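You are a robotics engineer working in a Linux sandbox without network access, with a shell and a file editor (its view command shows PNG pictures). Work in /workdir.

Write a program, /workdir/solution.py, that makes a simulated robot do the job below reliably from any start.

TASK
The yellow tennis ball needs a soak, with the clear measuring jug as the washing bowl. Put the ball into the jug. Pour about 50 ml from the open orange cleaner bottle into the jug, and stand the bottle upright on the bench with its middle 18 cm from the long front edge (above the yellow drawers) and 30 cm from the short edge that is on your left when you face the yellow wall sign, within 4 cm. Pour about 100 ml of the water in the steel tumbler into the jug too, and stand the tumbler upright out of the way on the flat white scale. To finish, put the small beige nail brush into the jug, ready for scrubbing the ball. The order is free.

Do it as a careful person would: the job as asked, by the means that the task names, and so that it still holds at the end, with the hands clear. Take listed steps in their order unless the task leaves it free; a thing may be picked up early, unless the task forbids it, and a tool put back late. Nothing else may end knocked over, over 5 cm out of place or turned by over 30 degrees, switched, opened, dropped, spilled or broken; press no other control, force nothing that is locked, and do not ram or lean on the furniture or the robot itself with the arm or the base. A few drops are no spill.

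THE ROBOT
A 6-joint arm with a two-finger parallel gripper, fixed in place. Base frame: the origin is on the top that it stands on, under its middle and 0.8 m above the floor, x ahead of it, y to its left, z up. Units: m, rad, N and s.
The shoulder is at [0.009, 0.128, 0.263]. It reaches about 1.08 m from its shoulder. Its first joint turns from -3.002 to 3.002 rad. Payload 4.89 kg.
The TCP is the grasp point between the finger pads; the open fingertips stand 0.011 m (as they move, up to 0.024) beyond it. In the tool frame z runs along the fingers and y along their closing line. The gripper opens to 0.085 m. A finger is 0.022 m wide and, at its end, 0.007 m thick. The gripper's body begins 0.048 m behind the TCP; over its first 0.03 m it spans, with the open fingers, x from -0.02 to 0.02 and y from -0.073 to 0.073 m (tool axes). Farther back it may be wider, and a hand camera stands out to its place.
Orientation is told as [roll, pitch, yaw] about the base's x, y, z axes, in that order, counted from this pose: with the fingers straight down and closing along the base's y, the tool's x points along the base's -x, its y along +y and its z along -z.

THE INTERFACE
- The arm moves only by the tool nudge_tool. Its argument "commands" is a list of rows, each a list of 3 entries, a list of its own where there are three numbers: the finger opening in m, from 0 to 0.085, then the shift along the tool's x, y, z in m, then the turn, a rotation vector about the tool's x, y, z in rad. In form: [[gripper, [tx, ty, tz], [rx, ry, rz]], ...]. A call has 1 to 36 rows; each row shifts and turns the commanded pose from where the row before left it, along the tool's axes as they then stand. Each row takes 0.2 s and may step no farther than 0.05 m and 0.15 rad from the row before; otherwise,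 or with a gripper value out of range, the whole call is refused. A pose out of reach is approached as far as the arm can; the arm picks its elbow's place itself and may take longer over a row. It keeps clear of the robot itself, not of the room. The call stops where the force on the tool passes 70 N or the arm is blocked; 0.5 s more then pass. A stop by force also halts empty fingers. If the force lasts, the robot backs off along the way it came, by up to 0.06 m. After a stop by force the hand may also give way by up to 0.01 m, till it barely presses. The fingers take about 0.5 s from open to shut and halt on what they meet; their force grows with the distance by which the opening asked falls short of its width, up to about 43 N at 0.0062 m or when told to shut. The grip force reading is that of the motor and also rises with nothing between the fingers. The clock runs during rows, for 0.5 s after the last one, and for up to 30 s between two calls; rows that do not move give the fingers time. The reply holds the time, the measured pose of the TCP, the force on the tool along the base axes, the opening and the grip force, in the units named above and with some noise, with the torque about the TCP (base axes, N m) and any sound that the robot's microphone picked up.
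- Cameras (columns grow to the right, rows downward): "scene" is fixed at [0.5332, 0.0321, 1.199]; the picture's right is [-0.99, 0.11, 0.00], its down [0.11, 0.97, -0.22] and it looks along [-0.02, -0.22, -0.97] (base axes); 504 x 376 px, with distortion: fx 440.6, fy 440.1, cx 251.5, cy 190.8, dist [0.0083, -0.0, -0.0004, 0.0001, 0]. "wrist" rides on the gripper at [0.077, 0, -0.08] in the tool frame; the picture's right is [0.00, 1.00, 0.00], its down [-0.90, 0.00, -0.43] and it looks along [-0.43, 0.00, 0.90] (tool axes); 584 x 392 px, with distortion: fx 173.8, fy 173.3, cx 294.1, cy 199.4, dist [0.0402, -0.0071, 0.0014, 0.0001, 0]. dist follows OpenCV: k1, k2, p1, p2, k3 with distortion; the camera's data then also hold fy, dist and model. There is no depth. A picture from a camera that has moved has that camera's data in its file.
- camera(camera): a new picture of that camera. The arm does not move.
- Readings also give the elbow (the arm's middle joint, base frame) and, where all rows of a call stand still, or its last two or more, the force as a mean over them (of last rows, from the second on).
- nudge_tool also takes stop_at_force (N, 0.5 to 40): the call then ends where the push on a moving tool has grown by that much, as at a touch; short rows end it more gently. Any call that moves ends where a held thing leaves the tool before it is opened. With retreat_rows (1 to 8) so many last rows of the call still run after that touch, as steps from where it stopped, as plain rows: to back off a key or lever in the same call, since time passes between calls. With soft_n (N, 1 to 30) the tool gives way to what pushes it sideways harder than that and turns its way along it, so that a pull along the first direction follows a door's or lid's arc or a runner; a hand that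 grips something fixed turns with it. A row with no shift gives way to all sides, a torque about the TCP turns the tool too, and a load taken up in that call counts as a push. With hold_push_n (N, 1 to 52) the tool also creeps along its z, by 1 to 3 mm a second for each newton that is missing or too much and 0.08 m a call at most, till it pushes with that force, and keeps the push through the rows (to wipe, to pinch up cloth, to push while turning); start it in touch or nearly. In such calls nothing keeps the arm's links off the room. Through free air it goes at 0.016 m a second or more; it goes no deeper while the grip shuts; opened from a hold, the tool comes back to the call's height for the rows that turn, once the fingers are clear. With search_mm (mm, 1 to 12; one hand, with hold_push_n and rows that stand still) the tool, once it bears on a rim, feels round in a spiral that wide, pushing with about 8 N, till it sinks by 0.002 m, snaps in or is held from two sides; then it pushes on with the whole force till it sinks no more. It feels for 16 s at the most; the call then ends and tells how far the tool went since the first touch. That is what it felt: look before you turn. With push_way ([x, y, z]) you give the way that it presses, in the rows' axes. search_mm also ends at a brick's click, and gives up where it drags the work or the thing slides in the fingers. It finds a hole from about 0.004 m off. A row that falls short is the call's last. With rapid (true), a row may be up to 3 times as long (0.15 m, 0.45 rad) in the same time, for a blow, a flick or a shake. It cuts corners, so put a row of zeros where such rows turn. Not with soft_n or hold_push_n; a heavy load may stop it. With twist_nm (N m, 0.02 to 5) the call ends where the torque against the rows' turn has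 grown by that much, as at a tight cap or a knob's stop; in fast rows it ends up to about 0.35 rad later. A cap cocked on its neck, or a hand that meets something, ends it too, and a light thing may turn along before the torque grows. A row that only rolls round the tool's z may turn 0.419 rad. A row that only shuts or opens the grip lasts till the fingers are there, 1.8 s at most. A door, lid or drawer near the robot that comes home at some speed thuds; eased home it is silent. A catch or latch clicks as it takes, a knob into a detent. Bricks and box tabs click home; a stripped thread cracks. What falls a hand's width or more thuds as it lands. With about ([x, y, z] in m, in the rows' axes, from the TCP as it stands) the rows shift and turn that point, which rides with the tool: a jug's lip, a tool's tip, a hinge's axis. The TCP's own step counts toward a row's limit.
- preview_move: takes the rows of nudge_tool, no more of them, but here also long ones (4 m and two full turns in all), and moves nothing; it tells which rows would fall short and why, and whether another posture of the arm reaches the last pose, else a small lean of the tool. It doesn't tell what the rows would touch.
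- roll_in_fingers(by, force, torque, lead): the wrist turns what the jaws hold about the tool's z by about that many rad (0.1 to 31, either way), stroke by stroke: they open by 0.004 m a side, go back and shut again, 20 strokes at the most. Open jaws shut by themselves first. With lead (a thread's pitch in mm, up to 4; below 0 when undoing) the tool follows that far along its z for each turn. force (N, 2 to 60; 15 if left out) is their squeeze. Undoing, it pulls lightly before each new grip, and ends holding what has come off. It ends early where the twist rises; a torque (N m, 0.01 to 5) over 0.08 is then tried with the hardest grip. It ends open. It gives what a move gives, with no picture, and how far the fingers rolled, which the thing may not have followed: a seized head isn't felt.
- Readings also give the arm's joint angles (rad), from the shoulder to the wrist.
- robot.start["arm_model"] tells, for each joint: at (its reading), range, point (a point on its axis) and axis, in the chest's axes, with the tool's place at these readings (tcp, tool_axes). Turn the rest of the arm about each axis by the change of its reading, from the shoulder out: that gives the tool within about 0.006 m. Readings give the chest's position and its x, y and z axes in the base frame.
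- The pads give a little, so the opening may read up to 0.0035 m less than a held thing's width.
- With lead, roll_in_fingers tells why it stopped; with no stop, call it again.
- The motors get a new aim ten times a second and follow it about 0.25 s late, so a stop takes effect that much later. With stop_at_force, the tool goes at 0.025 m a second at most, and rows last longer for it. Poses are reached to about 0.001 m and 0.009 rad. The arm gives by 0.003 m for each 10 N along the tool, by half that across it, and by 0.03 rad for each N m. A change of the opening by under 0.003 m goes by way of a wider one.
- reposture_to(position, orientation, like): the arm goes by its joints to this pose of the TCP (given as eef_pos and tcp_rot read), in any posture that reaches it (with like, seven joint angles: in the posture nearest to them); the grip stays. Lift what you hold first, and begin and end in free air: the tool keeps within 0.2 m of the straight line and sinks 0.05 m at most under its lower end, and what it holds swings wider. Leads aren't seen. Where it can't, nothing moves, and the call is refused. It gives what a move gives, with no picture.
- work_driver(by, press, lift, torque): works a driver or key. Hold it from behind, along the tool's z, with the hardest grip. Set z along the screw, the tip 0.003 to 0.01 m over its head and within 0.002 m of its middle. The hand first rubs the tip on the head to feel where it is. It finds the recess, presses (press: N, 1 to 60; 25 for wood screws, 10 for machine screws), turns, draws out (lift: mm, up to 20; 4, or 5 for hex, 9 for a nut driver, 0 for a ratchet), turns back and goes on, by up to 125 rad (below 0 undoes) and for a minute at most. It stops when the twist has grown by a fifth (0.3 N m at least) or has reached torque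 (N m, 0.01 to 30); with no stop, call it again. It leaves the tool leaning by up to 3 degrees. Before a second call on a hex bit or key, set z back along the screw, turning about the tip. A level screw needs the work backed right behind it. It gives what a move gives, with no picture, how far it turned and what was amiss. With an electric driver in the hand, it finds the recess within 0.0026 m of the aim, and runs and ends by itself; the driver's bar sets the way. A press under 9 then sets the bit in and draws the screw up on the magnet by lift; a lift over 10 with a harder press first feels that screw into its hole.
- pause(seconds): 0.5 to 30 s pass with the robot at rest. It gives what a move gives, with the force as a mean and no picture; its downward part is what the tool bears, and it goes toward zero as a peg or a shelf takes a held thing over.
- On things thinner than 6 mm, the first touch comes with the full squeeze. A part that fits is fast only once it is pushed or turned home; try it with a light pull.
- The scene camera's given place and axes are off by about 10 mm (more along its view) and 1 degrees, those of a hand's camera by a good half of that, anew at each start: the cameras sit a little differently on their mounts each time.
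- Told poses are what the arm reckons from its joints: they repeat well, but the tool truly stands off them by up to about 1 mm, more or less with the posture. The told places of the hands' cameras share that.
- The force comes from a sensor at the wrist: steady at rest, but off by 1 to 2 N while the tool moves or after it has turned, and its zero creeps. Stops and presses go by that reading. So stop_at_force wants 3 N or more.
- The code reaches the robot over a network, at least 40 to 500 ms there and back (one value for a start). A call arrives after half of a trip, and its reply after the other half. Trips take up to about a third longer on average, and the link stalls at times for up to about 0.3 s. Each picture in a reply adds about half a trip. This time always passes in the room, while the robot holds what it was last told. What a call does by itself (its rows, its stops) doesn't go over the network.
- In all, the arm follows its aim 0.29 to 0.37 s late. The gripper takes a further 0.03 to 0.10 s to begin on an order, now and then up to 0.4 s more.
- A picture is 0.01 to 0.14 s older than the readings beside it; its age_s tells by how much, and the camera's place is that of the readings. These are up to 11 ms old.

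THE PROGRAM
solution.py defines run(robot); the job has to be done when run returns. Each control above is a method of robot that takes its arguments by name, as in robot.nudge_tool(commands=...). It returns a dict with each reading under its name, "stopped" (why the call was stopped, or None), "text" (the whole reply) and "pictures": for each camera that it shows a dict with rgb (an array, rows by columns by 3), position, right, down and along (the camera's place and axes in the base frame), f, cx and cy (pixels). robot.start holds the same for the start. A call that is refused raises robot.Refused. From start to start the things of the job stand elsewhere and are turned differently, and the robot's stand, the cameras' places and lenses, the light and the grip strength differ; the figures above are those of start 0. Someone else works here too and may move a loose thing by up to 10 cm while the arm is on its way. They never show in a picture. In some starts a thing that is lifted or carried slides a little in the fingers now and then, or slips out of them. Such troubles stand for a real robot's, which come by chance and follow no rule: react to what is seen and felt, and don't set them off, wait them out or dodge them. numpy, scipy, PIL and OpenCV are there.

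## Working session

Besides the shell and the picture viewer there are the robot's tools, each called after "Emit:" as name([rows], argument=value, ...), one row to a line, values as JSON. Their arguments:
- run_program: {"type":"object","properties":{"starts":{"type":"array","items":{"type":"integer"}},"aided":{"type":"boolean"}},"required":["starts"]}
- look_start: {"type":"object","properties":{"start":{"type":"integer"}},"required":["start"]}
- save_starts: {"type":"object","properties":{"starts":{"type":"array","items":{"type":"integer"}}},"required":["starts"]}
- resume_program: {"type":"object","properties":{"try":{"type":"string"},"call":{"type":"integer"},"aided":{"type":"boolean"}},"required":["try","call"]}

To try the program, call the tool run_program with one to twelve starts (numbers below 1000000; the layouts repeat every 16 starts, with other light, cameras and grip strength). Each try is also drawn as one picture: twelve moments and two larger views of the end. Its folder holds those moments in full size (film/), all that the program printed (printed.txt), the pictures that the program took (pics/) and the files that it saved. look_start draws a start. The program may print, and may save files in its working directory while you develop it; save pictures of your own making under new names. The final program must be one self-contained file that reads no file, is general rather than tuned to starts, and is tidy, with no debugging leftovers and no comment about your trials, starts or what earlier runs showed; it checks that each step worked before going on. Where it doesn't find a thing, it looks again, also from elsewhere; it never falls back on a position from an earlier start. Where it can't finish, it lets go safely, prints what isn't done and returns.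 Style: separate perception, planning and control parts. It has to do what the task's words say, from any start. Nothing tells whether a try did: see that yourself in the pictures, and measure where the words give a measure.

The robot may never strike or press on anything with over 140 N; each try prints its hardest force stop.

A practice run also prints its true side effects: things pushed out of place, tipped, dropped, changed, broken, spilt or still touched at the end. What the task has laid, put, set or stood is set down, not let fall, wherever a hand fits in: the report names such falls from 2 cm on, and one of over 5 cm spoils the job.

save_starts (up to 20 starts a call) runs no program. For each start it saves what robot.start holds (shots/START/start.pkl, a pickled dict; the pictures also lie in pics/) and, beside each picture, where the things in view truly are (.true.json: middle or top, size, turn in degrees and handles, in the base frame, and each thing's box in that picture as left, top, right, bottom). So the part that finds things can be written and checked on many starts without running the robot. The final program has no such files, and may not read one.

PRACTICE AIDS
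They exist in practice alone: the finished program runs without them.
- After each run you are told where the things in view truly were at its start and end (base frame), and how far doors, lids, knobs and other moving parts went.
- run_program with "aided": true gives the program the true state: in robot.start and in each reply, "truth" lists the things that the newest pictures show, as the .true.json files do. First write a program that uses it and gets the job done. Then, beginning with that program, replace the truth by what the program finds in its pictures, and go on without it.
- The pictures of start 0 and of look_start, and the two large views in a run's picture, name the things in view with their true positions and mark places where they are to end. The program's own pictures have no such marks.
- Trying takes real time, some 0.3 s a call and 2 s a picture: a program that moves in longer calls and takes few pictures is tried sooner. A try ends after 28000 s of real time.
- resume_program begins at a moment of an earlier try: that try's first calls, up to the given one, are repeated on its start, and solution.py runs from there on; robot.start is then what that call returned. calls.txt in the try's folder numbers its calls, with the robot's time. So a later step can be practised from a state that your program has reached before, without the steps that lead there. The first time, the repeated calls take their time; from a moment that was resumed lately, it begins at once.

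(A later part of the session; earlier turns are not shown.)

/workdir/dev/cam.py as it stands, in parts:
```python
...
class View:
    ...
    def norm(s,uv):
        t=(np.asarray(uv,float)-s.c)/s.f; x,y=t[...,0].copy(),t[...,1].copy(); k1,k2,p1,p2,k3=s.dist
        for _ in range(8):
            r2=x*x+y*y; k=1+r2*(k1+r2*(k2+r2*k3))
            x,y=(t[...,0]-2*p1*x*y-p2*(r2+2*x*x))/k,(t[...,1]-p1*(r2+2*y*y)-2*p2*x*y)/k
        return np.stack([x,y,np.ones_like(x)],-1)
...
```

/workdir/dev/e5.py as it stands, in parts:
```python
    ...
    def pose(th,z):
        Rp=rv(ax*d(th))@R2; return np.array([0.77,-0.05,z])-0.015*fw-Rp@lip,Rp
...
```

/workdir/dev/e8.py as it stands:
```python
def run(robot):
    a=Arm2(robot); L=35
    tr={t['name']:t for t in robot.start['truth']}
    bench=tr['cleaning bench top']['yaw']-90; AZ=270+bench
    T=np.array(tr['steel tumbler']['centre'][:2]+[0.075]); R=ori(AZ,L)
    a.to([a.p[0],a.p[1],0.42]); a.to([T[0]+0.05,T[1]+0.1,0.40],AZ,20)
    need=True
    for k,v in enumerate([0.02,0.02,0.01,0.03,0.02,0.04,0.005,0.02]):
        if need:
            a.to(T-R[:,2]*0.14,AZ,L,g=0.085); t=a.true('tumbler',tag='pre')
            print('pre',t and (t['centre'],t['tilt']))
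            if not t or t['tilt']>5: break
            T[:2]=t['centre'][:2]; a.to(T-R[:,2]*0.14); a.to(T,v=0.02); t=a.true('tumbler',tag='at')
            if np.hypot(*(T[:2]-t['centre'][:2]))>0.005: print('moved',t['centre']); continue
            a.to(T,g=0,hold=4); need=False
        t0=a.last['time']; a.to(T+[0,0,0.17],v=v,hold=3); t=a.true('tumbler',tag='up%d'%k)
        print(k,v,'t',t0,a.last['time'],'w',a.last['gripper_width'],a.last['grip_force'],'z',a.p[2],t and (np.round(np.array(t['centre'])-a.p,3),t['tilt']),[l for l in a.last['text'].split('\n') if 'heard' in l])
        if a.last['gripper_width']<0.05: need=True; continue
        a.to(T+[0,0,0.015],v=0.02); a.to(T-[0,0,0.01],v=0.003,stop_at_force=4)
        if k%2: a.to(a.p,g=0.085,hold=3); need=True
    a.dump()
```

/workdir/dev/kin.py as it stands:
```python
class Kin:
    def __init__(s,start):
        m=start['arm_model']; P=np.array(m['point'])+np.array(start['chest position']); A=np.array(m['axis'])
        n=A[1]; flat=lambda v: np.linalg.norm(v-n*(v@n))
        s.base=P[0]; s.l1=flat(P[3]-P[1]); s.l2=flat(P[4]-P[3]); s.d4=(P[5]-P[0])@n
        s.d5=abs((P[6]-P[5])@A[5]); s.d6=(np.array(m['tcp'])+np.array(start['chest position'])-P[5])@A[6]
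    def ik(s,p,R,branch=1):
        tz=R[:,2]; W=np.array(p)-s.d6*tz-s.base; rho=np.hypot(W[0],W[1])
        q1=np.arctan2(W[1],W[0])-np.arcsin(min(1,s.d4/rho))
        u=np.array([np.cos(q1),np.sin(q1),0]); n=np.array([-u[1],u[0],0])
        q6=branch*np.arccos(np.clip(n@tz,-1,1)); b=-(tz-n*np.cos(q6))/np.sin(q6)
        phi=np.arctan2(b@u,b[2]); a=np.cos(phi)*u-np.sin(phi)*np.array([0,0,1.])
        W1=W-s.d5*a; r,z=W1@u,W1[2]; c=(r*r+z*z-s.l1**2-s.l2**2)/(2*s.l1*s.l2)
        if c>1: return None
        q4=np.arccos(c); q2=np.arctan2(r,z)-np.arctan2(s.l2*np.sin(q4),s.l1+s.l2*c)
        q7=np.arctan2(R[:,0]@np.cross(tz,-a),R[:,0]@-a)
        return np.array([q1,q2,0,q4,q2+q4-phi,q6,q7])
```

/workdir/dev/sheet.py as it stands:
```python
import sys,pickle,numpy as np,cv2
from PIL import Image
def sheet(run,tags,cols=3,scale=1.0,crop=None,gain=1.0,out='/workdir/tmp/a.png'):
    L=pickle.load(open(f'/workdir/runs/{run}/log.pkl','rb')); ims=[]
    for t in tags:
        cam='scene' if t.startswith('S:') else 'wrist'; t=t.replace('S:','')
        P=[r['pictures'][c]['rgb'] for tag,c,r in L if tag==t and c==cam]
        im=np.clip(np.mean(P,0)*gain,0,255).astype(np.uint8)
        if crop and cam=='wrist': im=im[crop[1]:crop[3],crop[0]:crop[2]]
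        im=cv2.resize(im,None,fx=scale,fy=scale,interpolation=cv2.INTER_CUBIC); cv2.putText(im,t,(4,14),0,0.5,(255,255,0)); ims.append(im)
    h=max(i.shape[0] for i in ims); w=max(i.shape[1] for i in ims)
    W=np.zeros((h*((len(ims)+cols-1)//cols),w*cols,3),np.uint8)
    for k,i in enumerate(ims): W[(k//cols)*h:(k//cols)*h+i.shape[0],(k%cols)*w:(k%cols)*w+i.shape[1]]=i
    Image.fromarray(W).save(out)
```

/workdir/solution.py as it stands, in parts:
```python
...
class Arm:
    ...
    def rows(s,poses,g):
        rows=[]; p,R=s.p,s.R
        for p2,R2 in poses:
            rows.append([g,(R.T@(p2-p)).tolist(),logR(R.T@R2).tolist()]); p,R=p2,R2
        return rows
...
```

View /workdir/tmp/a.png

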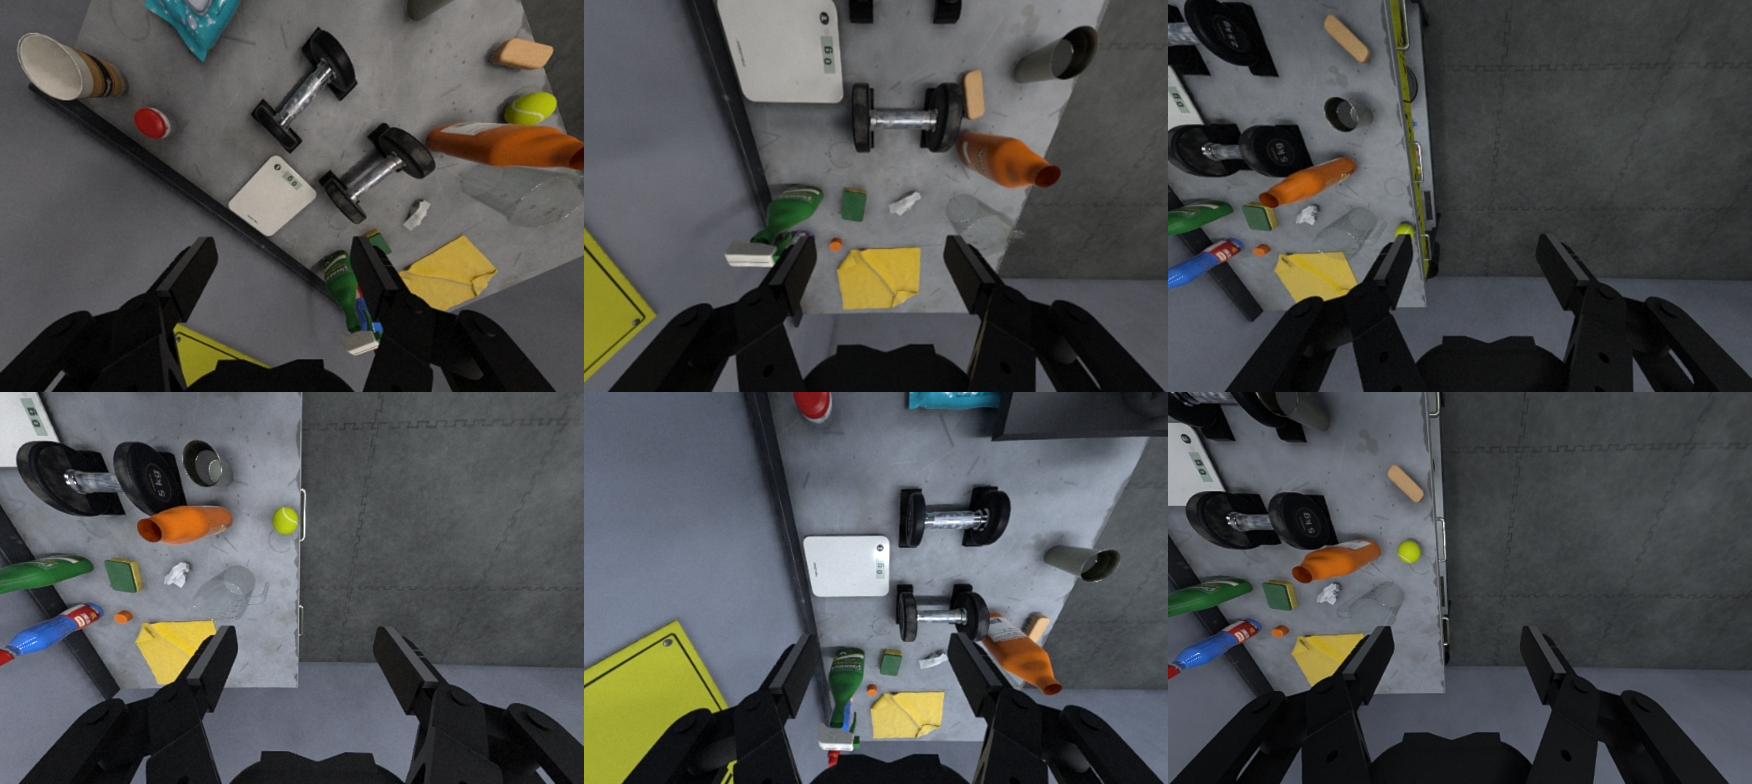

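```bash
mkdir -p /workdir/src && cd /workdir/src && cat > a_geom.py <<'EOF'
"""Soak a tennis ball: dose cleaner and water into a jug, then put the ball and a brush in.

The file has five parts: geometry, perception (pictures to places), planning (places to hand
poses), control (hand poses to robot calls) and the job itself. Units are m, rad and ml.
"""
import math
from dataclasses import dataclass, replace

import cv2
import numpy as np
from scipy import ndimage, optimize
from scipy.spatial.transform import Rotation

# ======================================================================================
# Geometry
# ======================================================================================

DEG = math.pi / 180
UP = np.array([0.0, 0.0, 1.0])
FULL_OPENING = 0.085
CAMERA_IN_TOOL = np.array([0.077, 0.0, -0.08])
CAMERA_PITCH = 25 * DEG  # at this lean of the hand its camera looks straight down


class Failure(Exception):
    """A step cannot be done, or its check shows that it did not work."""


def level(heading):
    """The level unit vector with this heading."""
    return np.array([math.cos(heading), math.sin(heading), 0.0])


def at_height(point, z):
    return np.array([point[0], point[1], z], float)


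def bearing(vector):
    return math.atan2(vector[1], vector[0])


def wrap(angle):
    return (angle + math.pi) % math.tau - math.pi


def distance(a, b):
    """The distance of two points as seen from above."""
    return math.hypot(a[0] - b[0], a[1] - b[1])


def turn(rotation_vector):
    return Rotation.from_rotvec(rotation_vector).as_matrix()


def turn_between(first, second):
    """The rotation vector from one set of axes to another, in the first one's terms."""
    return Rotation.from_matrix(first.T @ second).as_rotvec()


def ring(radius, z, count=24, other_radius=None):
    """Points on a level circle or ellipse around the z axis."""
    angle = np.arange(count) * math.tau / count
    across = radius if other_radius is None else other_radius
    return np.stack([radius * np.cos(angle), across * np.sin(angle), np.full(count, z)], -1)


def hand_axes(heading, lean):
    ahead = level(heading)
    x = ahead * math.cos(lean) + UP * math.sin(lean)
    z = ahead * math.sin(lean) - UP * math.cos(lean)
    return np.column_stack([x, [ahead[1], -ahead[0], 0.0], z])


@dataclass(frozen=True)
class Pose:
    """A hand pose with a level closing line.

    The fingers lean from straight down toward the heading, and the camera rides on that side.
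    """
    position: np.ndarray
    heading: float
    lean: float

    @classmethod
    def putting(cls, tool_point, place, heading, lean):
        """The pose that brings a point which rides with the tool to a place."""
        return cls(place - hand_axes(heading, lean) @ tool_point, heading, lean)

    @property
    def axes(self):
        return hand_axes(self.heading, self.lean)

    def to_base(self, tool_points):
        return self.position + tool_points @ self.axes.T

    def to_tool(self, points):
        return (points - self.position) @ self.axes

    def shifted(self, shift):
        return replace(self, position=self.position + shift)

    def backed_off(self, way):
        return self.shifted(-way * self.axes[:, 2])

    def raised_to(self, z):
        return replace(self, position=at_height(self.position, max(z, self.position[2])))
EOF
cat > ../dev/ctl0.py <<'EOF'
import pickle
class Kinematics:
    def __init__(self, start):
        model = start["arm_model"]
        points = np.array(model["point"]) + start["chest position"]
        axes = np.array(model["axis"])
        side = axes[1]
        def in_plane(v): return np.linalg.norm(v - side * (v @ side))
        self.pivot = points[0]
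        self.upper_arm = in_plane(points[3] - points[1])
        self.forearm = in_plane(points[4] - points[3])
        self.side_offset = (points[5] - points[0]) @ side
        self.wrist_link = abs((points[6] - points[5]) @ axes[5])
        self.hand_length = (np.add(model["tcp"], start["chest position"]) - points[5]) @ axes[6]
        self.ranges = np.array(model["range"])
    def solve(self, pose):
        axes = pose.axes; along = axes[:, 2]
        wrist = pose.position - self.hand_length * along - self.pivot
        radius = math.hypot(wrist[0], wrist[1])
        if radius < self.side_offset + 0.03: return None
        base = bearing(wrist) - math.asin(self.side_offset / radius)
        out, side = level(base), level(base + math.pi / 2)
        bend = math.acos(side @ along)
        back = (side * math.cos(bend) - along) / math.sin(bend)
        pitch = math.atan2(back @ out, back[2])
        link = out * math.cos(pitch) - UP * math.sin(pitch)
        knuckle = wrist - self.wrist_link * link
        r, z = knuckle @ out, knuckle[2]
        c = (r*r + z*z - self.upper_arm**2 - self.forearm**2) / (2*self.upper_arm*self.forearm)
        if abs(c) > 0.97: return None
        elbow = math.acos(c)
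        shoulder = math.atan2(r, z) - math.atan2(self.forearm*math.sin(elbow), self.upper_arm + self.forearm*c)
        roll = math.atan2(axes[:, 0] @ np.cross(link, along), -axes[:, 0] @ link)
        q = np.array([base, shoulder, 0, elbow, shoulder + elbow - pitch, bend, roll])
        if abs(roll)>2.95 or elbow>2.75: return None
        return q
    def unwound(self, pose):
        q=self.solve(pose)
        return replace(pose, heading=q[0]+(pose.heading-q[0])%math.tau)
class Hand:
    def __init__(s,robot):
        s.r=robot; s.take(robot.start); s.kin=Kinematics(robot.start); s.g=0.085; s.log=[]
        s.pose=s.kin.unwound(Pose(s.p,math.pi,0.))
        s.log.append(('start','wrist',{'pictures':{'wrist':robot.start['pictures']['wrist']},'truth':robot.start.get('truth')}))
        s.log.append(('start','scene',{'pictures':{'scene':robot.start['pictures']['scene']},'truth':robot.start.get('truth')}))
    def take(s,r):
        s.last=r; s.p=np.array(r['eef_pos']); s.R=Rotation.from_euler('xyz',r['tcp_rot']).as_matrix()@np.diag([-1.,1,-1])
    def go(s,goal,v=0.2,w=0.6,hold=1,g=None,pivot=np.zeros(3),**kw):
        if g is not None: s.g=g
        a=s.pose; b=s.kin.unwound(goal); pa,pb=a.to_base(pivot),b.to_base(pivot)
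        T=max(np.linalg.norm(pb-pa)/v,math.hypot(b.heading-a.heading,b.lean-a.lean)/w)
        n=max(1,math.ceil(T/0.2))+2
        sp=np.minimum(1,np.minimum(np.arange(1,n+1),np.arange(n,0,-1))/3); f=np.cumsum(sp)/sp.sum()
        poses=[Pose.putting(pivot,pa+(pb-pa)*t,a.heading+(b.heading-a.heading)*t,a.lean+(b.lean-a.lean)*t) for t in f]+[b]*hold
        for i in range(0,len(poses),36):
            p,R=s.p,s.R; rows=[]
            for q in poses[i:i+36]:
                rows.append([s.g,(R.T@(q.position-p)).tolist(),turn_between(R,q.axes).tolist()]); p,R=q.position,q.axes
            s.take(s.r.nudge_tool(commands=rows,**kw))
            if s.last['stopped']: print('STOP',s.last['stopped'][:80]); break
        s.pose=replace(b,position=s.p) if s.last['stopped'] else b
        if not s.last['stopped'] and np.linalg.norm(s.p-b.position)>0.004: print('short',s.p,b)
    def shot(s,tag,cam='wrist'):
        r=s.r.camera(camera=cam); r['reading']={k:v for k,v in s.last.items() if k not in('pictures','truth','text')}; s.log.append((tag,cam,r)); return r
    def dump(s): pickle.dump(s.log,open('log.pkl','wb'))
EOF
cat > ../dev/s1.py <<'EOF'
def run(robot):
    h=Hand(robot); tr={t['name']:t for t in robot.start['truth']}
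    b=tr['cleaning bench top']; yaw=(b['yaw']-90)*DEG; c=at_height(b['top'],0); X,Y=level(yaw),level(yaw+math.pi/2)
    W=np.array([0,0,-0.242]); wr=h.pose.to_base(W)
    h.go(Pose.putting(W,at_height(wr,0.68),math.pi,CAMERA_PITCH),pivot=W); h.shot('first')
    x0=(h.kin.pivot-c)@X
    for k,(dx,y,rel) in enumerate([(.25,.2,180),(.25,-.1,180),(.55,-.1,115),(.8,-.05,50),(.82,.2,25),(.8,.47,90),(.55,.2,90),(.55,.5,180),(.25,.5,230)]):
        cam=c+X*(x0+dx)+Y*y+UP*0.5
        for rel2 in (rel,rel-30,rel-60):
            p=Pose.putting(CAMERA_IN_TOOL,cam,bearing(cam-h.kin.pivot)+rel2*DEG,CAMERA_PITCH)
            if h.kin.solve(p) is not None: break
        else: print('skip',k); continue
        h.go(p); h.shot('v%d'%k)
    h.shot('end','scene'); h.dump()
EOF
cd /workdir; cat src/a_geom.py dev/ctl0.py dev/s1.py > solution.py
cat > tmp/t.py <<'EOF'
import sys; sys.path.insert(0,'/workdir')
from solution import *
exec(open('/workdir/dev/kin.py').read())
s=pickle.load(open('/workdir/shots/0/start.pkl','rb')); k=Kinematics(s); K=Kin(s)
print(k.ranges.tolist())
for az,l in ((180,0),(100,30),(260,58),(40,25)):
    p=Pose(np.array([0.6,-0.1,0.2]),az*DEG,l*DEG); print(k.solve(p).round(3),K.ik(p.position,p.axes).round(3))
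print({k:(v if k!='rgb' else v.shape) for k,v in s['pictures']['wrist'].items()})
EOF
python3 tmp/t.py
```

```text
[[-2.96706, 2.96706], [-1.65806, 1.95477], [0.0, 0.0], [0.03491, 2.86234], [-1.15192, 4.76475], [-2.96706, 2.96706], [-3.05433, 3.05433]]
[-0.43   0.275  0.     1.924  2.199  1.571 -0.43 ] [-0.43   0.275  0.     1.924  2.199  1.571 -0.43 ]
[-0.597  0.393  0.     1.74   1.75   1.204  0.728] [-0.597  0.393  0.     1.74   1.75   1.204  0.728]
[-0.056  0.505  0.     1.893  2.21   2.572 -1.349] [-0.056  0.505  0.     1.893  2.21   2.572 -1.349]
[-0.621  0.212  0.     2.122  2.45   1.149  1.847] [-0.621  0.212  0.     2.122  2.45   1.149  1.847]
{'position': array([0.4394, 0.3253, 0.5366]), 'right': array([ 1.6e-03,  1.0e+00, -6.0e-04]), 'down': array([ 0.903 , -0.0012,  0.4297]), 'along': array([ 0.4297, -0.0013, -0.903 ]), 'f': 173.8, 'cx': 294.1, 'cy': 199.4, 'fy': 173.3, 'dist': array([ 0.0402, -0.0071,  0.0014,  0.0001,  0.    ]), 'model': 'radial', 'age_s': 0.021, 'rgb': (392, 584, 3)}
```

Emit:
run_program(starts=[0,1,2,3,4,5,6,7,8,9,10,11], aided=true)

```text
start 0: the program ran to its end; ended at 38 s after 21 calls; force stops 0; side effects: none; picture: runs/013_start0/film.png
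truly, at the start (base frame, m): tennis ball middle [0.648, 0.029, 0.033], turned 97.0 degrees; measuring jug middle [0.77, -0.035, 0.073], turned 90.0 degrees; cleaner bottle middle [0.6, -0.08, 0.124], turned 90.0 degrees; cleaning bench top top [0.58, -0.24, 0.0], turned 90.0 degrees; steel tumbler middle [0.375, 0.022, 0.053], turned -170.0 degrees; kitchen scale pan top [0.4, -0.518, 0.018], turned -180.0 degrees; nail brush middle [0.505, -0.083, 0.017], turned 105.0 degrees
truly, at the end (base frame, m): tennis ball middle [0.648, 0.029, 0.033], turned 97.0 degrees; measuring jug middle [0.77, -0.035, 0.073], turned 90.0 degrees; cleaner bottle middle [0.6, -0.08, 0.124], turned 90.0 degrees; cleaning bench top top [0.58, -0.24, 0.0], turned 90.0 degrees; steel tumbler middle [0.375, 0.022, 0.053], turned -170.0 degrees; kitchen scale pan top [0.4, -0.518, 0.018], turned -180.0 degrees; nail brush middle [0.505, -0.083, 0.017], turned 105.0 degrees
truly, parts that move: kitchen scale tare button slides from 0 (shut) to 2 (open) mm: -0 at the start, -0 to -0 on the way, -0 at the end; spray bottle trigger turns from 0 (shut) to 20 (open) degrees: -0 at the start, -0 to -0 on the way, -0 at the end

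start 1: the program ran to its end; ended at 39 s after 21 calls; force stops 0; side effects: none; picture: runs/013_start1/film.png
truly, at the start (base frame, m): tennis ball middle [0.411, 0.503, 0.033], turned 145.0 degrees; measuring jug middle [0.569, 0.519, 0.073], turned 135.0 degrees; cleaner bottle middle [0.467, 0.375, 0.124], turned 102.0 degrees; cleaning bench top top [0.58, 0.24, 0.0], turned 135.0 degrees; steel tumbler middle [0.226, 0.237, 0.053], turned -175.0 degrees; kitchen scale pan top [0.649, -0.083, 0.018], turned -135.0 degrees; nail brush middle [0.313, 0.445, 0.017], turned 79.0 degrees; short two and a half kilo dumbbell middle [0.382, 0.014, 0.059], turned -135.0 degrees; short five kilo dumbbell middle [0.552, 0.184, 0.073], turned -135.0 degrees; kitchen scale tare button middle [0.537, -0.049, 0.019], slid to -0.0 (shut 0.0, open 0.002); kitchen scale middle [0.636, -0.071, 0.009], turned -135.0 degrees; spray bottle trigger middle [0.851, 0.167, 0.225], turned to -0.0 degrees (shut 0.0, open 20.0)
truly, at the end (base frame, m): tennis ball middle [0.411, 0.503, 0.033], turned 145.0 degrees; measuring jug middle [0.569, 0.519, 0.073], turned 135.0 degrees; cleaner bottle middle [0.467, 0.375, 0.124], turned 102.0 degrees; cleaning bench top top [0.58, 0.24, 0.0], turned 135.0 degrees; steel tumbler middle [0.226, 0.237, 0.053], turned -175.0 degrees; kitchen scale pan top [0.649, -0.083, 0.018], turned -135.0 degrees; nail brush middle [0.313, 0.445, 0.017], turned 79.0 degrees
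truly, parts that move: kitchen scale tare button slides from 0 (shut) to 2 (open) mm: -0 at the start, -0 to -0 on the way, -0 at the end; spray bottle trigger turns from 0 (shut) to 20 (open) degrees: -0 at the start, -0 to -0 on the way, -0 at the end; dial turns from 0 (shut) to 355 (open) degrees: 0 at the start, 0 to 0 on the way, 0 at the end

start 2: the program ran to its end; ended at 35 s after 21 calls; force stops 0; side effects: none; picture: runs/013_start2/film.png
truly, at the start (base frame, m): tennis ball middle [0.576, 0.041, 0.033], turned -76.0 degrees; measuring jug middle [0.72, -0.035, 0.073], turned 90.0 degrees; cleaner bottle middle [0.544, -0.066, 0.124], turned 35.0 degrees; cleaning bench top top [0.53, -0.24, 0.0], turned 90.0 degrees; steel tumbler middle [0.371, 0.016, 0.053], turned -174.0 degrees; kitchen scale pan top [0.35, -0.518, 0.018], turned -180.0 degrees; nail brush middle [0.422, -0.098, 0.017], turned 20.0 degrees; spray bottle trigger middle [0.67, -0.483, 0.225], turned to -0.0 degrees (shut 0.0, open 20.0); short five kilo dumbbell middle [0.47, -0.26, 0.073], turned -180.0 degrees; surface spray bottle middle [0.67, -0.52, 0.135], turned -90.0 degrees; sponge middle [0.7, -0.38, 0.016]; drawn wet wipe middle [0.693, -0.226, 0.013], its own corners [[0.71, -0.233, 0.0], [0.684, -0.197, 0.001], [0.708, -0.276, 0.002], [0.747, -0.239, 0.0]], 19% lying open
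truly, at the end (base frame, m): tennis ball middle [0.576, 0.041, 0.033], turned -76.0 degrees; measuring jug middle [0.72, -0.035, 0.073], turned 90.0 degrees; cleaner bottle middle [0.544, -0.066, 0.124], turned 35.0 degrees; cleaning bench top top [0.53, -0.24, 0.0], turned 90.0 degrees; steel tumbler middle [0.371, 0.016, 0.053], turned -174.0 degrees; kitchen scale pan top [0.35, -0.518, 0.018], turned -180.0 degrees; nail brush middle [0.422, -0.098, 0.017], turned 20.0 degrees
truly, parts that move: spray bottle trigger turns from 0 (shut) to 20 (open) degrees: -0 at the start, -0 to -0 on the way, -0 at the end; kitchen scale tare button slides from 0 (shut) to 2 (open) mm: -0 at the start, -0 to -0 on the way, -0 at the end

start 3: the program ran to its end; ended at 33 s after 21 calls; force stops 0; side effects: none; picture: runs/013_start3/film.png
truly, at the start (base frame, m): tennis ball middle [0.524, 0.03, 0.033], turned -57.0 degrees; measuring jug middle [0.768, -0.033, 0.073], turned -94.0 degrees; cleaner bottle middle [0.611, -0.071, 0.124], turned 12.0 degrees; cleaning bench top top [0.58, -0.24, 0.0], turned 90.0 degrees; steel tumbler middle [0.282, 0.054, 0.053], turned 116.0 degrees; kitchen scale pan top [0.4, -0.518, 0.018], turned -180.0 degrees; nail brush middle [0.477, -0.103, 0.017], turned 6.0 degrees; spray bottle trigger middle [0.72, -0.483, 0.225], turned to -0.0 degrees (shut 0.0, open 20.0); short five kilo dumbbell middle [0.52, -0.26, 0.073], turned -180.0 degrees
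truly, at the end (base frame, m): tennis ball middle [0.524, 0.03, 0.033], turned -57.0 degrees; measuring jug middle [0.768, -0.033, 0.073], turned -94.0 degrees; cleaner bottle middle [0.611, -0.071, 0.124], turned 12.0 degrees; cleaning bench top top [0.58, -0.24, 0.0], turned 90.0 degrees; steel tumbler middle [0.282, 0.054, 0.053], turned 116.0 degrees; kitchen scale pan top [0.4, -0.518, 0.018], turned -180.0 degrees; nail brush middle [0.477, -0.103, 0.017], turned 6.0 degrees
truly, parts that move: spray bottle trigger turns from 0 (shut) to 20 (open) degrees: -0 at the start, -0 to -0 on the way, -0 at the end; kitchen scale tare button slides from 0 (shut) to 2 (open) mm: -0 at the start, -0 to -0 on the way, -0 at the end

start 4: the program ran to its end; ended at 34 s after 21 calls; force stops 0; side effects: none; picture: runs/013_start4/film.png
truly, at the start (base frame, m): tennis ball middle [0.591, 0.075, 0.033], turned 47.0 degrees; measuring jug middle [0.77, -0.035, 0.073], turned 90.0 degrees; cleaner bottle middle [0.593, -0.068, 0.124], turned 17.0 degrees; cleaning bench top top [0.58, -0.24, 0.0], turned 90.0 degrees; steel tumbler middle [0.476, -0.078, 0.053], turned 102.0 degrees; kitchen scale pan top [0.4, -0.518, 0.018], turned -180.0 degrees; nail brush middle [0.269, 0.066, 0.017], turned -52.0 degrees; short five kilo dumbbell middle [0.52, -0.26, 0.073], turned -180.0 degrees; short two and a half kilo dumbbell middle [0.28, -0.26, 0.059], turned -180.0 degrees
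truly, at the end (base frame, m): tennis ball middle [0.591, 0.075, 0.033], turned 47.0 degrees; measuring jug middle [0.77, -0.035, 0.073], turned 90.0 degrees; cleaner bottle middle [0.593, -0.068, 0.124], turned 17.0 degrees; cleaning bench top top [0.58, -0.24, 0.0], turned 90.0 degrees; steel tumbler middle [0.476, -0.078, 0.053], turned 102.0 degrees; kitchen scale pan top [0.4, -0.518, 0.018], turned -180.0 degrees; nail brush middle [0.269, 0.066, 0.017], turned -52.0 degrees
truly, parts that move: kitchen scale tare button slides from 0 (shut) to 2 (open) mm: -0 at the start, -0 to -0 on the way, -0 at the end; spray bottle trigger turns from 0 (shut) to 20 (open) degrees: -0 at the start, -0 to -0 on the way, -0 at the end

start 5: the program ran to its end; ended at 43 s after 21 calls; force stops 0; side effects: none; picture: runs/013_start5/film.png
truly, at the start (base frame, m): tennis ball middle [0.812, 0.104, 0.033], turned -92.0 degrees; measuring jug middle [0.77, -0.035, 0.073], turned 90.0 degrees; cleaner bottle middle [0.583, -0.069, 0.124], turned 118.0 degrees; cleaning bench top top [0.58, -0.24, 0.0], turned 90.0 degrees; steel tumbler middle [0.429, 0.036, 0.053], turned 85.0 degrees; kitchen scale pan top [0.4, -0.518, 0.018], turned -180.0 degrees; nail brush middle [0.276, 0.051, 0.017], turned 47.0 degrees
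truly, at the end (base frame, m): tennis ball middle [0.812, 0.104, 0.033], turned -92.0 degrees; measuring jug middle [0.77, -0.035, 0.073], turned 90.0 degrees; cleaner bottle middle [0.583, -0.069, 0.124], turned 118.0 degrees; cleaning bench top top [0.58, -0.24, 0.0], turned 90.0 degrees; steel tumbler middle [0.429, 0.036, 0.053], turned 85.0 degrees; kitchen scale pan top [0.4, -0.518, 0.018], turned -180.0 degrees; nail brush middle [0.276, 0.051, 0.017], turned 47.0 degrees
truly, parts that move: kitchen scale tare button slides from 0 (shut) to 2 (open) mm: -0 at the start, -0 to -0 on the way, -0 at the end; spray bottle trigger turns from 0 (shut) to 20 (open) degrees: -0 at the start, -0 to -0 on the way, -0 at the end

start 6: the program ran to its end; ended at 35 s after 21 calls; force stops 0; side effects: none; picture: runs/013_start6/film.png
truly, at the start (base frame, m): tennis ball middle [0.599, 0.073, 0.033], turned -124.0 degrees; measuring jug middle [0.77, -0.035, 0.073], turned 90.0 degrees; cleaner bottle middle [0.588, -0.053, 0.124], turned -149.0 degrees; cleaning bench top top [0.58, -0.24, 0.0], turned 90.0 degrees; steel tumbler middle [0.458, -0.071, 0.053], turned 80.0 degrees; kitchen scale pan top [0.4, -0.518, 0.018], turned -180.0 degrees; nail brush middle [0.433, 0.113, 0.017], turned -153.0 degrees; short five kilo dumbbell middle [0.52, -0.26, 0.073], turned -180.0 degrees; spray bottle trigger middle [0.72, -0.483, 0.225], turned to -0.0 degrees (shut 0.0, open 20.0); kitchen scale tare button middle [0.345, -0.414, 0.019], slid to -0.0 (shut 0.0, open 0.002); short two and a half kilo dumbbell middle [0.28, -0.26, 0.059], turned -180.0 degrees; kitchen scale middle [0.4, -0.5, 0.009], turned -180.0 degrees; surface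 spray bottle middle [0.72, -0.52, 0.135], turned -90.0 degrees
truly, at the end (base frame, m): tennis ball middle [0.599, 0.073, 0.033], turned -124.0 degrees; measuring jug middle [0.77, -0.035, 0.073], turned 90.0 degrees; cleaner bottle middle [0.588, -0.053, 0.124], turned -149.0 degrees; cleaning bench top top [0.58, -0.24, 0.0], turned 90.0 degrees; steel tumbler middle [0.458, -0.071, 0.053], turned 80.0 degrees; kitchen scale pan top [0.4, -0.518, 0.018], turned -180.0 degrees; nail brush middle [0.433, 0.113, 0.017], turned -153.0 degrees
truly, parts that move: spray bottle trigger turns from 0 (shut) to 20 (open) degrees: -0 at the start, -0 to -0 on the way, -0 at the end; kitchen scale tare button slides from 0 (shut) to 2 (open) mm: -0 at the start, -0 to -0 on the way, -0 at the end

start 7: the program ran to its end; ended at 40 s after 21 calls; force stops 0; side effects: none; picture: runs/013_start7/film.png
truly, at the start (base frame, m): tennis ball middle [0.618, 0.057, 0.033], turned 105.0 degrees; measuring jug middle [0.776, -0.036, 0.073], turned -76.0 degrees; cleaner bottle middle [0.584, -0.083, 0.124], turned -177.0 degrees; cleaning bench top top [0.58, -0.24, 0.0], turned 90.0 degrees; steel tumbler middle [0.33, -0.041, 0.053], turned -42.0 degrees; kitchen scale pan top [0.4, -0.518, 0.018], turned -180.0 degrees; nail brush middle [0.474, -0.046, 0.017], turned 125.0 degrees
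truly, at the end (base frame, m): tennis ball middle [0.618, 0.057, 0.033], turned 105.0 degrees; measuring jug middle [0.776, -0.036, 0.073], turned -76.0 degrees; cleaner bottle middle [0.584, -0.083, 0.124], turned -177.0 degrees; cleaning bench top top [0.58, -0.24, 0.0], turned 90.0 degrees; steel tumbler middle [0.33, -0.041, 0.053], turned -42.0 degrees; kitchen scale pan top [0.4, -0.518, 0.018], turned -180.0 degrees; nail brush middle [0.474, -0.046, 0.017], turned 125.0 degrees
truly, parts that move: kitchen scale tare button slides from 0 (shut) to 2 (open) mm: -0 at the start, -0 to -0 on the way, -0 at the end; spray bottle trigger turns from 0 (shut) to 20 (open) degrees: -0 at the start, -0 to -0 on the way, -0 at the end

start 8: the program ran to its end; ended at 39 s after 21 calls; force stops 0; side effects: none; picture: runs/013_start8/film.png
truly, at the start (base frame, m): tennis ball middle [0.544, 0.101, 0.033], turned -47.0 degrees; measuring jug middle [0.72, -0.035, 0.073], turned 90.0 degrees; cleaner bottle middle [0.546, -0.091, 0.124], turned 106.0 degrees; cleaning bench top top [0.53, -0.24, 0.0], turned 90.0 degrees; steel tumbler middle [0.442, -0.05, 0.053], turned 162.0 degrees; kitchen scale pan top [0.35, -0.518, 0.018], turned -180.0 degrees; nail brush middle [0.256, 0.049, 0.017], turned -88.0 degrees
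truly, at the end (base frame, m): tennis ball middle [0.544, 0.101, 0.033], turned -47.0 degrees; measuring jug middle [0.72, -0.035, 0.073], turned 90.0 degrees; cleaner bottle middle [0.546, -0.091, 0.124], turned 106.0 degrees; cleaning bench top top [0.53, -0.24, 0.0], turned 90.0 degrees; steel tumbler middle [0.442, -0.05, 0.053], turned 162.0 degrees; kitchen scale pan top [0.35, -0.518, 0.018], turned -180.0 degrees; nail brush middle [0.256, 0.049, 0.017], turned -88.0 degrees
truly, parts that move: kitchen scale tare button slides from 0 (shut) to 2 (open) mm: -0 at the start, -0 to -0 on the way, -0 at the end; spray bottle trigger turns from 0 (shut) to 20 (open) degrees: -0 at the start, -0 to -0 on the way, -0 at the end

start 9: the program ran to its end; ended at 35 s after 21 calls; force stops 0; side effects: none; picture: runs/013_start9/film.png
truly, at the start (base frame, m): tennis ball middle [0.528, 0.101, 0.033], turned 157.0 degrees; measuring jug middle [0.77, -0.035, 0.073], turned 90.0 degrees; cleaner bottle middle [0.6, -0.08, 0.124], turned 90.0 degrees; cleaning bench top top [0.58, -0.24, 0.0], turned 90.0 degrees; steel tumbler middle [0.279, 0.051, 0.053], turned 126.0 degrees; kitchen scale pan top [0.4, -0.518, 0.018], turned -180.0 degrees; nail brush middle [0.506, -0.028, 0.017], turned -143.0 degrees; short two and a half kilo dumbbell middle [0.28, -0.26, 0.059], turned -180.0 degrees; short five kilo dumbbell middle [0.52, -0.26, 0.073], turned -180.0 degrees; kitchen scale tare button middle [0.345, -0.414, 0.019], slid to -0.0 (shut 0.0, open 0.002); spray bottle trigger middle [0.72, -0.483, 0.225], turned to -0.0 degrees (shut 0.0, open 20.0)
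truly, at the end (base frame, m): tennis ball middle [0.528, 0.101, 0.033], turned 157.0 degrees; measuring jug middle [0.77, -0.035, 0.073], turned 90.0 degrees; cleaner bottle middle [0.6, -0.08, 0.124], turned 90.0 degrees; cleaning bench top top [0.58, -0.24, 0.0], turned 90.0 degrees; steel tumbler middle [0.279, 0.051, 0.053], turned 126.0 degrees; kitchen scale pan top [0.4, -0.518, 0.018], turned -180.0 degrees; nail brush middle [0.506, -0.028, 0.017], turned -143.0 degrees
truly, parts that move: kitchen scale tare button slides from 0 (shut) to 2 (open) mm: -0 at the start, -0 to -0 on the way, -0 at the end; spray bottle trigger turns from 0 (shut) to 20 (open) degrees: -0 at the start, -0 to -0 on the way, -0 at the end

start 10: the program ran to its end; ended at 41 s after 21 calls; force stops 0; side effects: none; picture: runs/013_start10/film.png
truly, at the start (base frame, m): tennis ball middle [0.601, 0.072, 0.033], turned -172.0 degrees; measuring jug middle [0.72, -0.035, 0.073], turned 90.0 degrees; cleaner bottle middle [0.55, -0.08, 0.124], turned 90.0 degrees; cleaning bench top top [0.53, -0.24, 0.0], turned 90.0 degrees; steel tumbler middle [0.344, 0.062, 0.053], turned 74.0 degrees; kitchen scale pan top [0.35, -0.518, 0.018], turned -180.0 degrees; nail brush middle [0.457, -0.098, 0.017], turned -86.0 degrees; spray bottle trigger middle [0.67, -0.483, 0.225], turned to -0.0 degrees (shut 0.0, open 20.0); short five kilo dumbbell middle [0.47, -0.26, 0.073], turned -180.0 degrees
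truly, at the end (base frame, m): tennis ball middle [0.601, 0.072, 0.033], turned -172.0 degrees; measuring jug middle [0.72, -0.035, 0.073], turned 90.0 degrees; cleaner bottle middle [0.55, -0.08, 0.124], turned 90.0 degrees; cleaning bench top top [0.53, -0.24, 0.0], turned 90.0 degrees; steel tumbler middle [0.344, 0.062, 0.053], turned 74.0 degrees; kitchen scale pan top [0.35, -0.518, 0.018], turned -180.0 degrees; nail brush middle [0.457, -0.098, 0.017], turned -86.0 degrees
truly, parts that move: spray bottle trigger turns from 0 (shut) to 20 (open) degrees: -0 at the start, -0 to -0 on the way, -0 at the end; kitchen scale tare button slides from 0 (shut) to 2 (open) mm: -0 at the start, -0 to -0 on the way, -0 at the end

start 11: the program ran to its end; ended at 36 s after 21 calls; force stops 0; side effects: none; picture: runs/013_start11/film.png
truly, at the start (base frame, m): tennis ball middle [0.782, 0.11, 0.033], turned 16.0 degrees; measuring jug middle [0.771, -0.055, 0.073], turned 32.0 degrees; cleaner bottle middle [0.585, -0.08, 0.124], turned 104.0 degrees; cleaning bench top top [0.58, -0.24, 0.0], turned 90.0 degrees; steel tumbler middle [0.375, 0.047, 0.053], turned 173.0 degrees; kitchen scale pan top [0.4, -0.518, 0.018], turned -180.0 degrees; nail brush middle [0.601, 0.063, 0.017], turned 174.0 degrees; short two and a half kilo dumbbell middle [0.28, -0.26, 0.059], turned -180.0 degrees; kitchen scale tare button middle [0.345, -0.414, 0.019], slid to -0.0 (shut 0.0, open 0.002); kitchen scale middle [0.4, -0.5, 0.009], turned -180.0 degrees; short five kilo dumbbell middle [0.52, -0.26, 0.073], turned -180.0 degrees; spray bottle trigger middle [0.72, -0.483, 0.225], turned to -0.0 degrees (shut 0.0, open 20.0); dial middle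 [0.08, -0.53, 0.048], turned to 0.0 degrees (shut 0.0, open 355.0)
truly, at the end (base frame, m): tennis ball middle [0.782, 0.11, 0.033], turned 16.0 degrees; measuring jug middle [0.771, -0.055, 0.073], turned 32.0 degrees; cleaner bottle middle [0.585, -0.08, 0.124], turned 104.0 degrees; cleaning bench top top [0.58, -0.24, 0.0], turned 90.0 degrees; steel tumbler middle [0.375, 0.047, 0.053], turned 173.0 degrees; kitchen scale pan top [0.4, -0.518, 0.018], turned -180.0 degrees; nail brush middle [0.601, 0.063, 0.017], turned 174.0 degrees
truly, parts that move: kitchen scale tare button slides from 0 (shut) to 2 (open) mm: -0 at the start, -0 to -0 on the way, -0 at the end; spray bottle trigger turns from 0 (shut) to 20 (open) degrees: -0 at the start, -0 to -0 on the way, -0 at the end; dial turns from 0 (shut) to 355 (open) degrees: 0 at the start, 0 to 0 on the way, 0 at the end
```

Emit:
run_program(starts=[13,14,15], aided=true)

```text
start 13: the program ran to its end; ended at 33 s after 21 calls; force stops 0; side effects: none; picture: runs/014_start13/film.png
truly, at the start (base frame, m): tennis ball middle [0.6, 0.064, 0.033], turned 138.0 degrees; measuring jug middle [0.755, -0.046, 0.073], turned -93.0 degrees; cleaner bottle middle [0.6, -0.08, 0.124], turned 90.0 degrees; cleaning bench top top [0.58, -0.24, 0.0], turned 90.0 degrees; steel tumbler middle [0.298, -0.11, 0.053], turned -107.0 degrees; kitchen scale pan top [0.4, -0.518, 0.018], turned -180.0 degrees; nail brush middle [0.43, 0.078, 0.017], turned 47.0 degrees
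truly, at the end (base frame, m): tennis ball middle [0.6, 0.064, 0.033], turned 138.0 degrees; measuring jug middle [0.755, -0.046, 0.073], turned -93.0 degrees; cleaner bottle middle [0.6, -0.08, 0.124], turned 90.0 degrees; cleaning bench top top [0.58, -0.24, 0.0], turned 90.0 degrees; steel tumbler middle [0.298, -0.11, 0.053], turned -107.0 degrees; kitchen scale pan top [0.4, -0.518, 0.018], turned -180.0 degrees; nail brush middle [0.43, 0.078, 0.017], turned 47.0 degrees
truly, parts that move: kitchen scale tare button slides from 0 (shut) to 2 (open) mm: -0 at the start, -0 to -0 on the way, -0 at the end; spray bottle trigger turns from 0 (shut) to 20 (open) degrees: -0 at the start, -0 to -0 on the way, -0 at the end

start 14: the program ran to its end; ended at 39 s after 21 calls; force stops 0; side effects: none; picture: runs/014_start14/film.png
truly, at the start (base frame, m): tennis ball middle [0.599, -0.186, 0.033], turned -118.0 degrees; measuring jug middle [0.72, -0.035, 0.073], turned 90.0 degrees; cleaner bottle middle [0.55, -0.08, 0.124], turned 90.0 degrees; cleaning bench top top [0.53, -0.24, 0.0], turned 90.0 degrees; steel tumbler middle [0.424, -0.073, 0.053], turned -43.0 degrees; kitchen scale pan top [0.35, -0.518, 0.018], turned -180.0 degrees; nail brush middle [0.473, 0.036, 0.017], turned -135.0 degrees; spray bottle trigger middle [0.67, -0.483, 0.225], turned to -0.0 degrees (shut 0.0, open 20.0); short five kilo dumbbell middle [0.47, -0.26, 0.073], turned -180.0 degrees; drawn wet wipe middle [0.693, -0.226, 0.013], its own corners [[0.71, -0.233, 0.0], [0.684, -0.197, 0.001], [0.708, -0.276, 0.002], [0.747, -0.239, 0.0]], 19% lying open; sponge middle [0.7, -0.38, 0.016]
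truly, at the end (base frame, m): tennis ball middle [0.599, -0.186, 0.033], turned -118.0 degrees; measuring jug middle [0.72, -0.035, 0.073], turned 90.0 degrees; cleaner bottle middle [0.55, -0.08, 0.124], turned 90.0 degrees; cleaning bench top top [0.53, -0.24, 0.0], turned 90.0 degrees; steel tumbler middle [0.424, -0.073, 0.053], turned -43.0 degrees; kitchen scale pan top [0.35, -0.518, 0.018], turned -180.0 degrees; nail brush middle [0.473, 0.036, 0.017], turned -135.0 degrees
truly, parts that move: spray bottle trigger turns from 0 (shut) to 20 (open) degrees: -0 at the start, -0 to -0 on the way, -0 at the end; kitchen scale tare button slides from 0 (shut) to 2 (open) mm: -0 at the start, -0 to -0 on the way, -0 at the end

start 15: the program ran to its end; ended at 32 s after 21 calls; force stops 0; side effects: none; picture: runs/014_start15/film.png
truly, at the start (base frame, m): tennis ball middle [0.523, 0.054, 0.033], turned -21.0 degrees; measuring jug middle [0.72, -0.035, 0.073], turned 90.0 degrees; cleaner bottle middle [0.559, -0.079, 0.124], turned -125.0 degrees; cleaning bench top top [0.53, -0.24, 0.0], turned 90.0 degrees; steel tumbler middle [0.437, -0.066, 0.053], turned 178.0 degrees; kitchen scale pan top [0.35, -0.518, 0.018], turned -180.0 degrees; nail brush middle [0.243, -0.023, 0.017], turned -114.0 degrees; short five kilo dumbbell middle [0.47, -0.26, 0.073], turned -180.0 degrees
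truly, at the end (base frame, m): tennis ball middle [0.523, 0.054, 0.033], turned -21.0 degrees; measuring jug middle [0.72, -0.035, 0.073], turned 90.0 degrees; cleaner bottle middle [0.559, -0.079, 0.124], turned -125.0 degrees; cleaning bench top top [0.53, -0.24, 0.0], turned 90.0 degrees; steel tumbler middle [0.437, -0.066, 0.053], turned 178.0 degrees; kitchen scale pan top [0.35, -0.518, 0.018], turned -180.0 degrees; nail brush middle [0.243, -0.023, 0.017], turned -114.0 degrees
truly, parts that move: kitchen scale tare button slides from 0 (shut) to 2 (open) mm: -0 at the start, -0 to -0 on the way, -0 at the end; spray bottle trigger turns from 0 (shut) to 20 (open) degrees: -0 at the start, -0 to -0 on the way, -0 at the end
```

```bash
cd /workdir; cat runs/013_start*/printed.txt | sort | uniq -c | head; python3 -c "
import sys; sys.path.insert(0,'dev')
from sheet import sheet
sheet('013_start4',['first']+['v%d'%k for k in range(9)]+['start'],cols=4,scale=0.8)"
```

```text
(no output)
```

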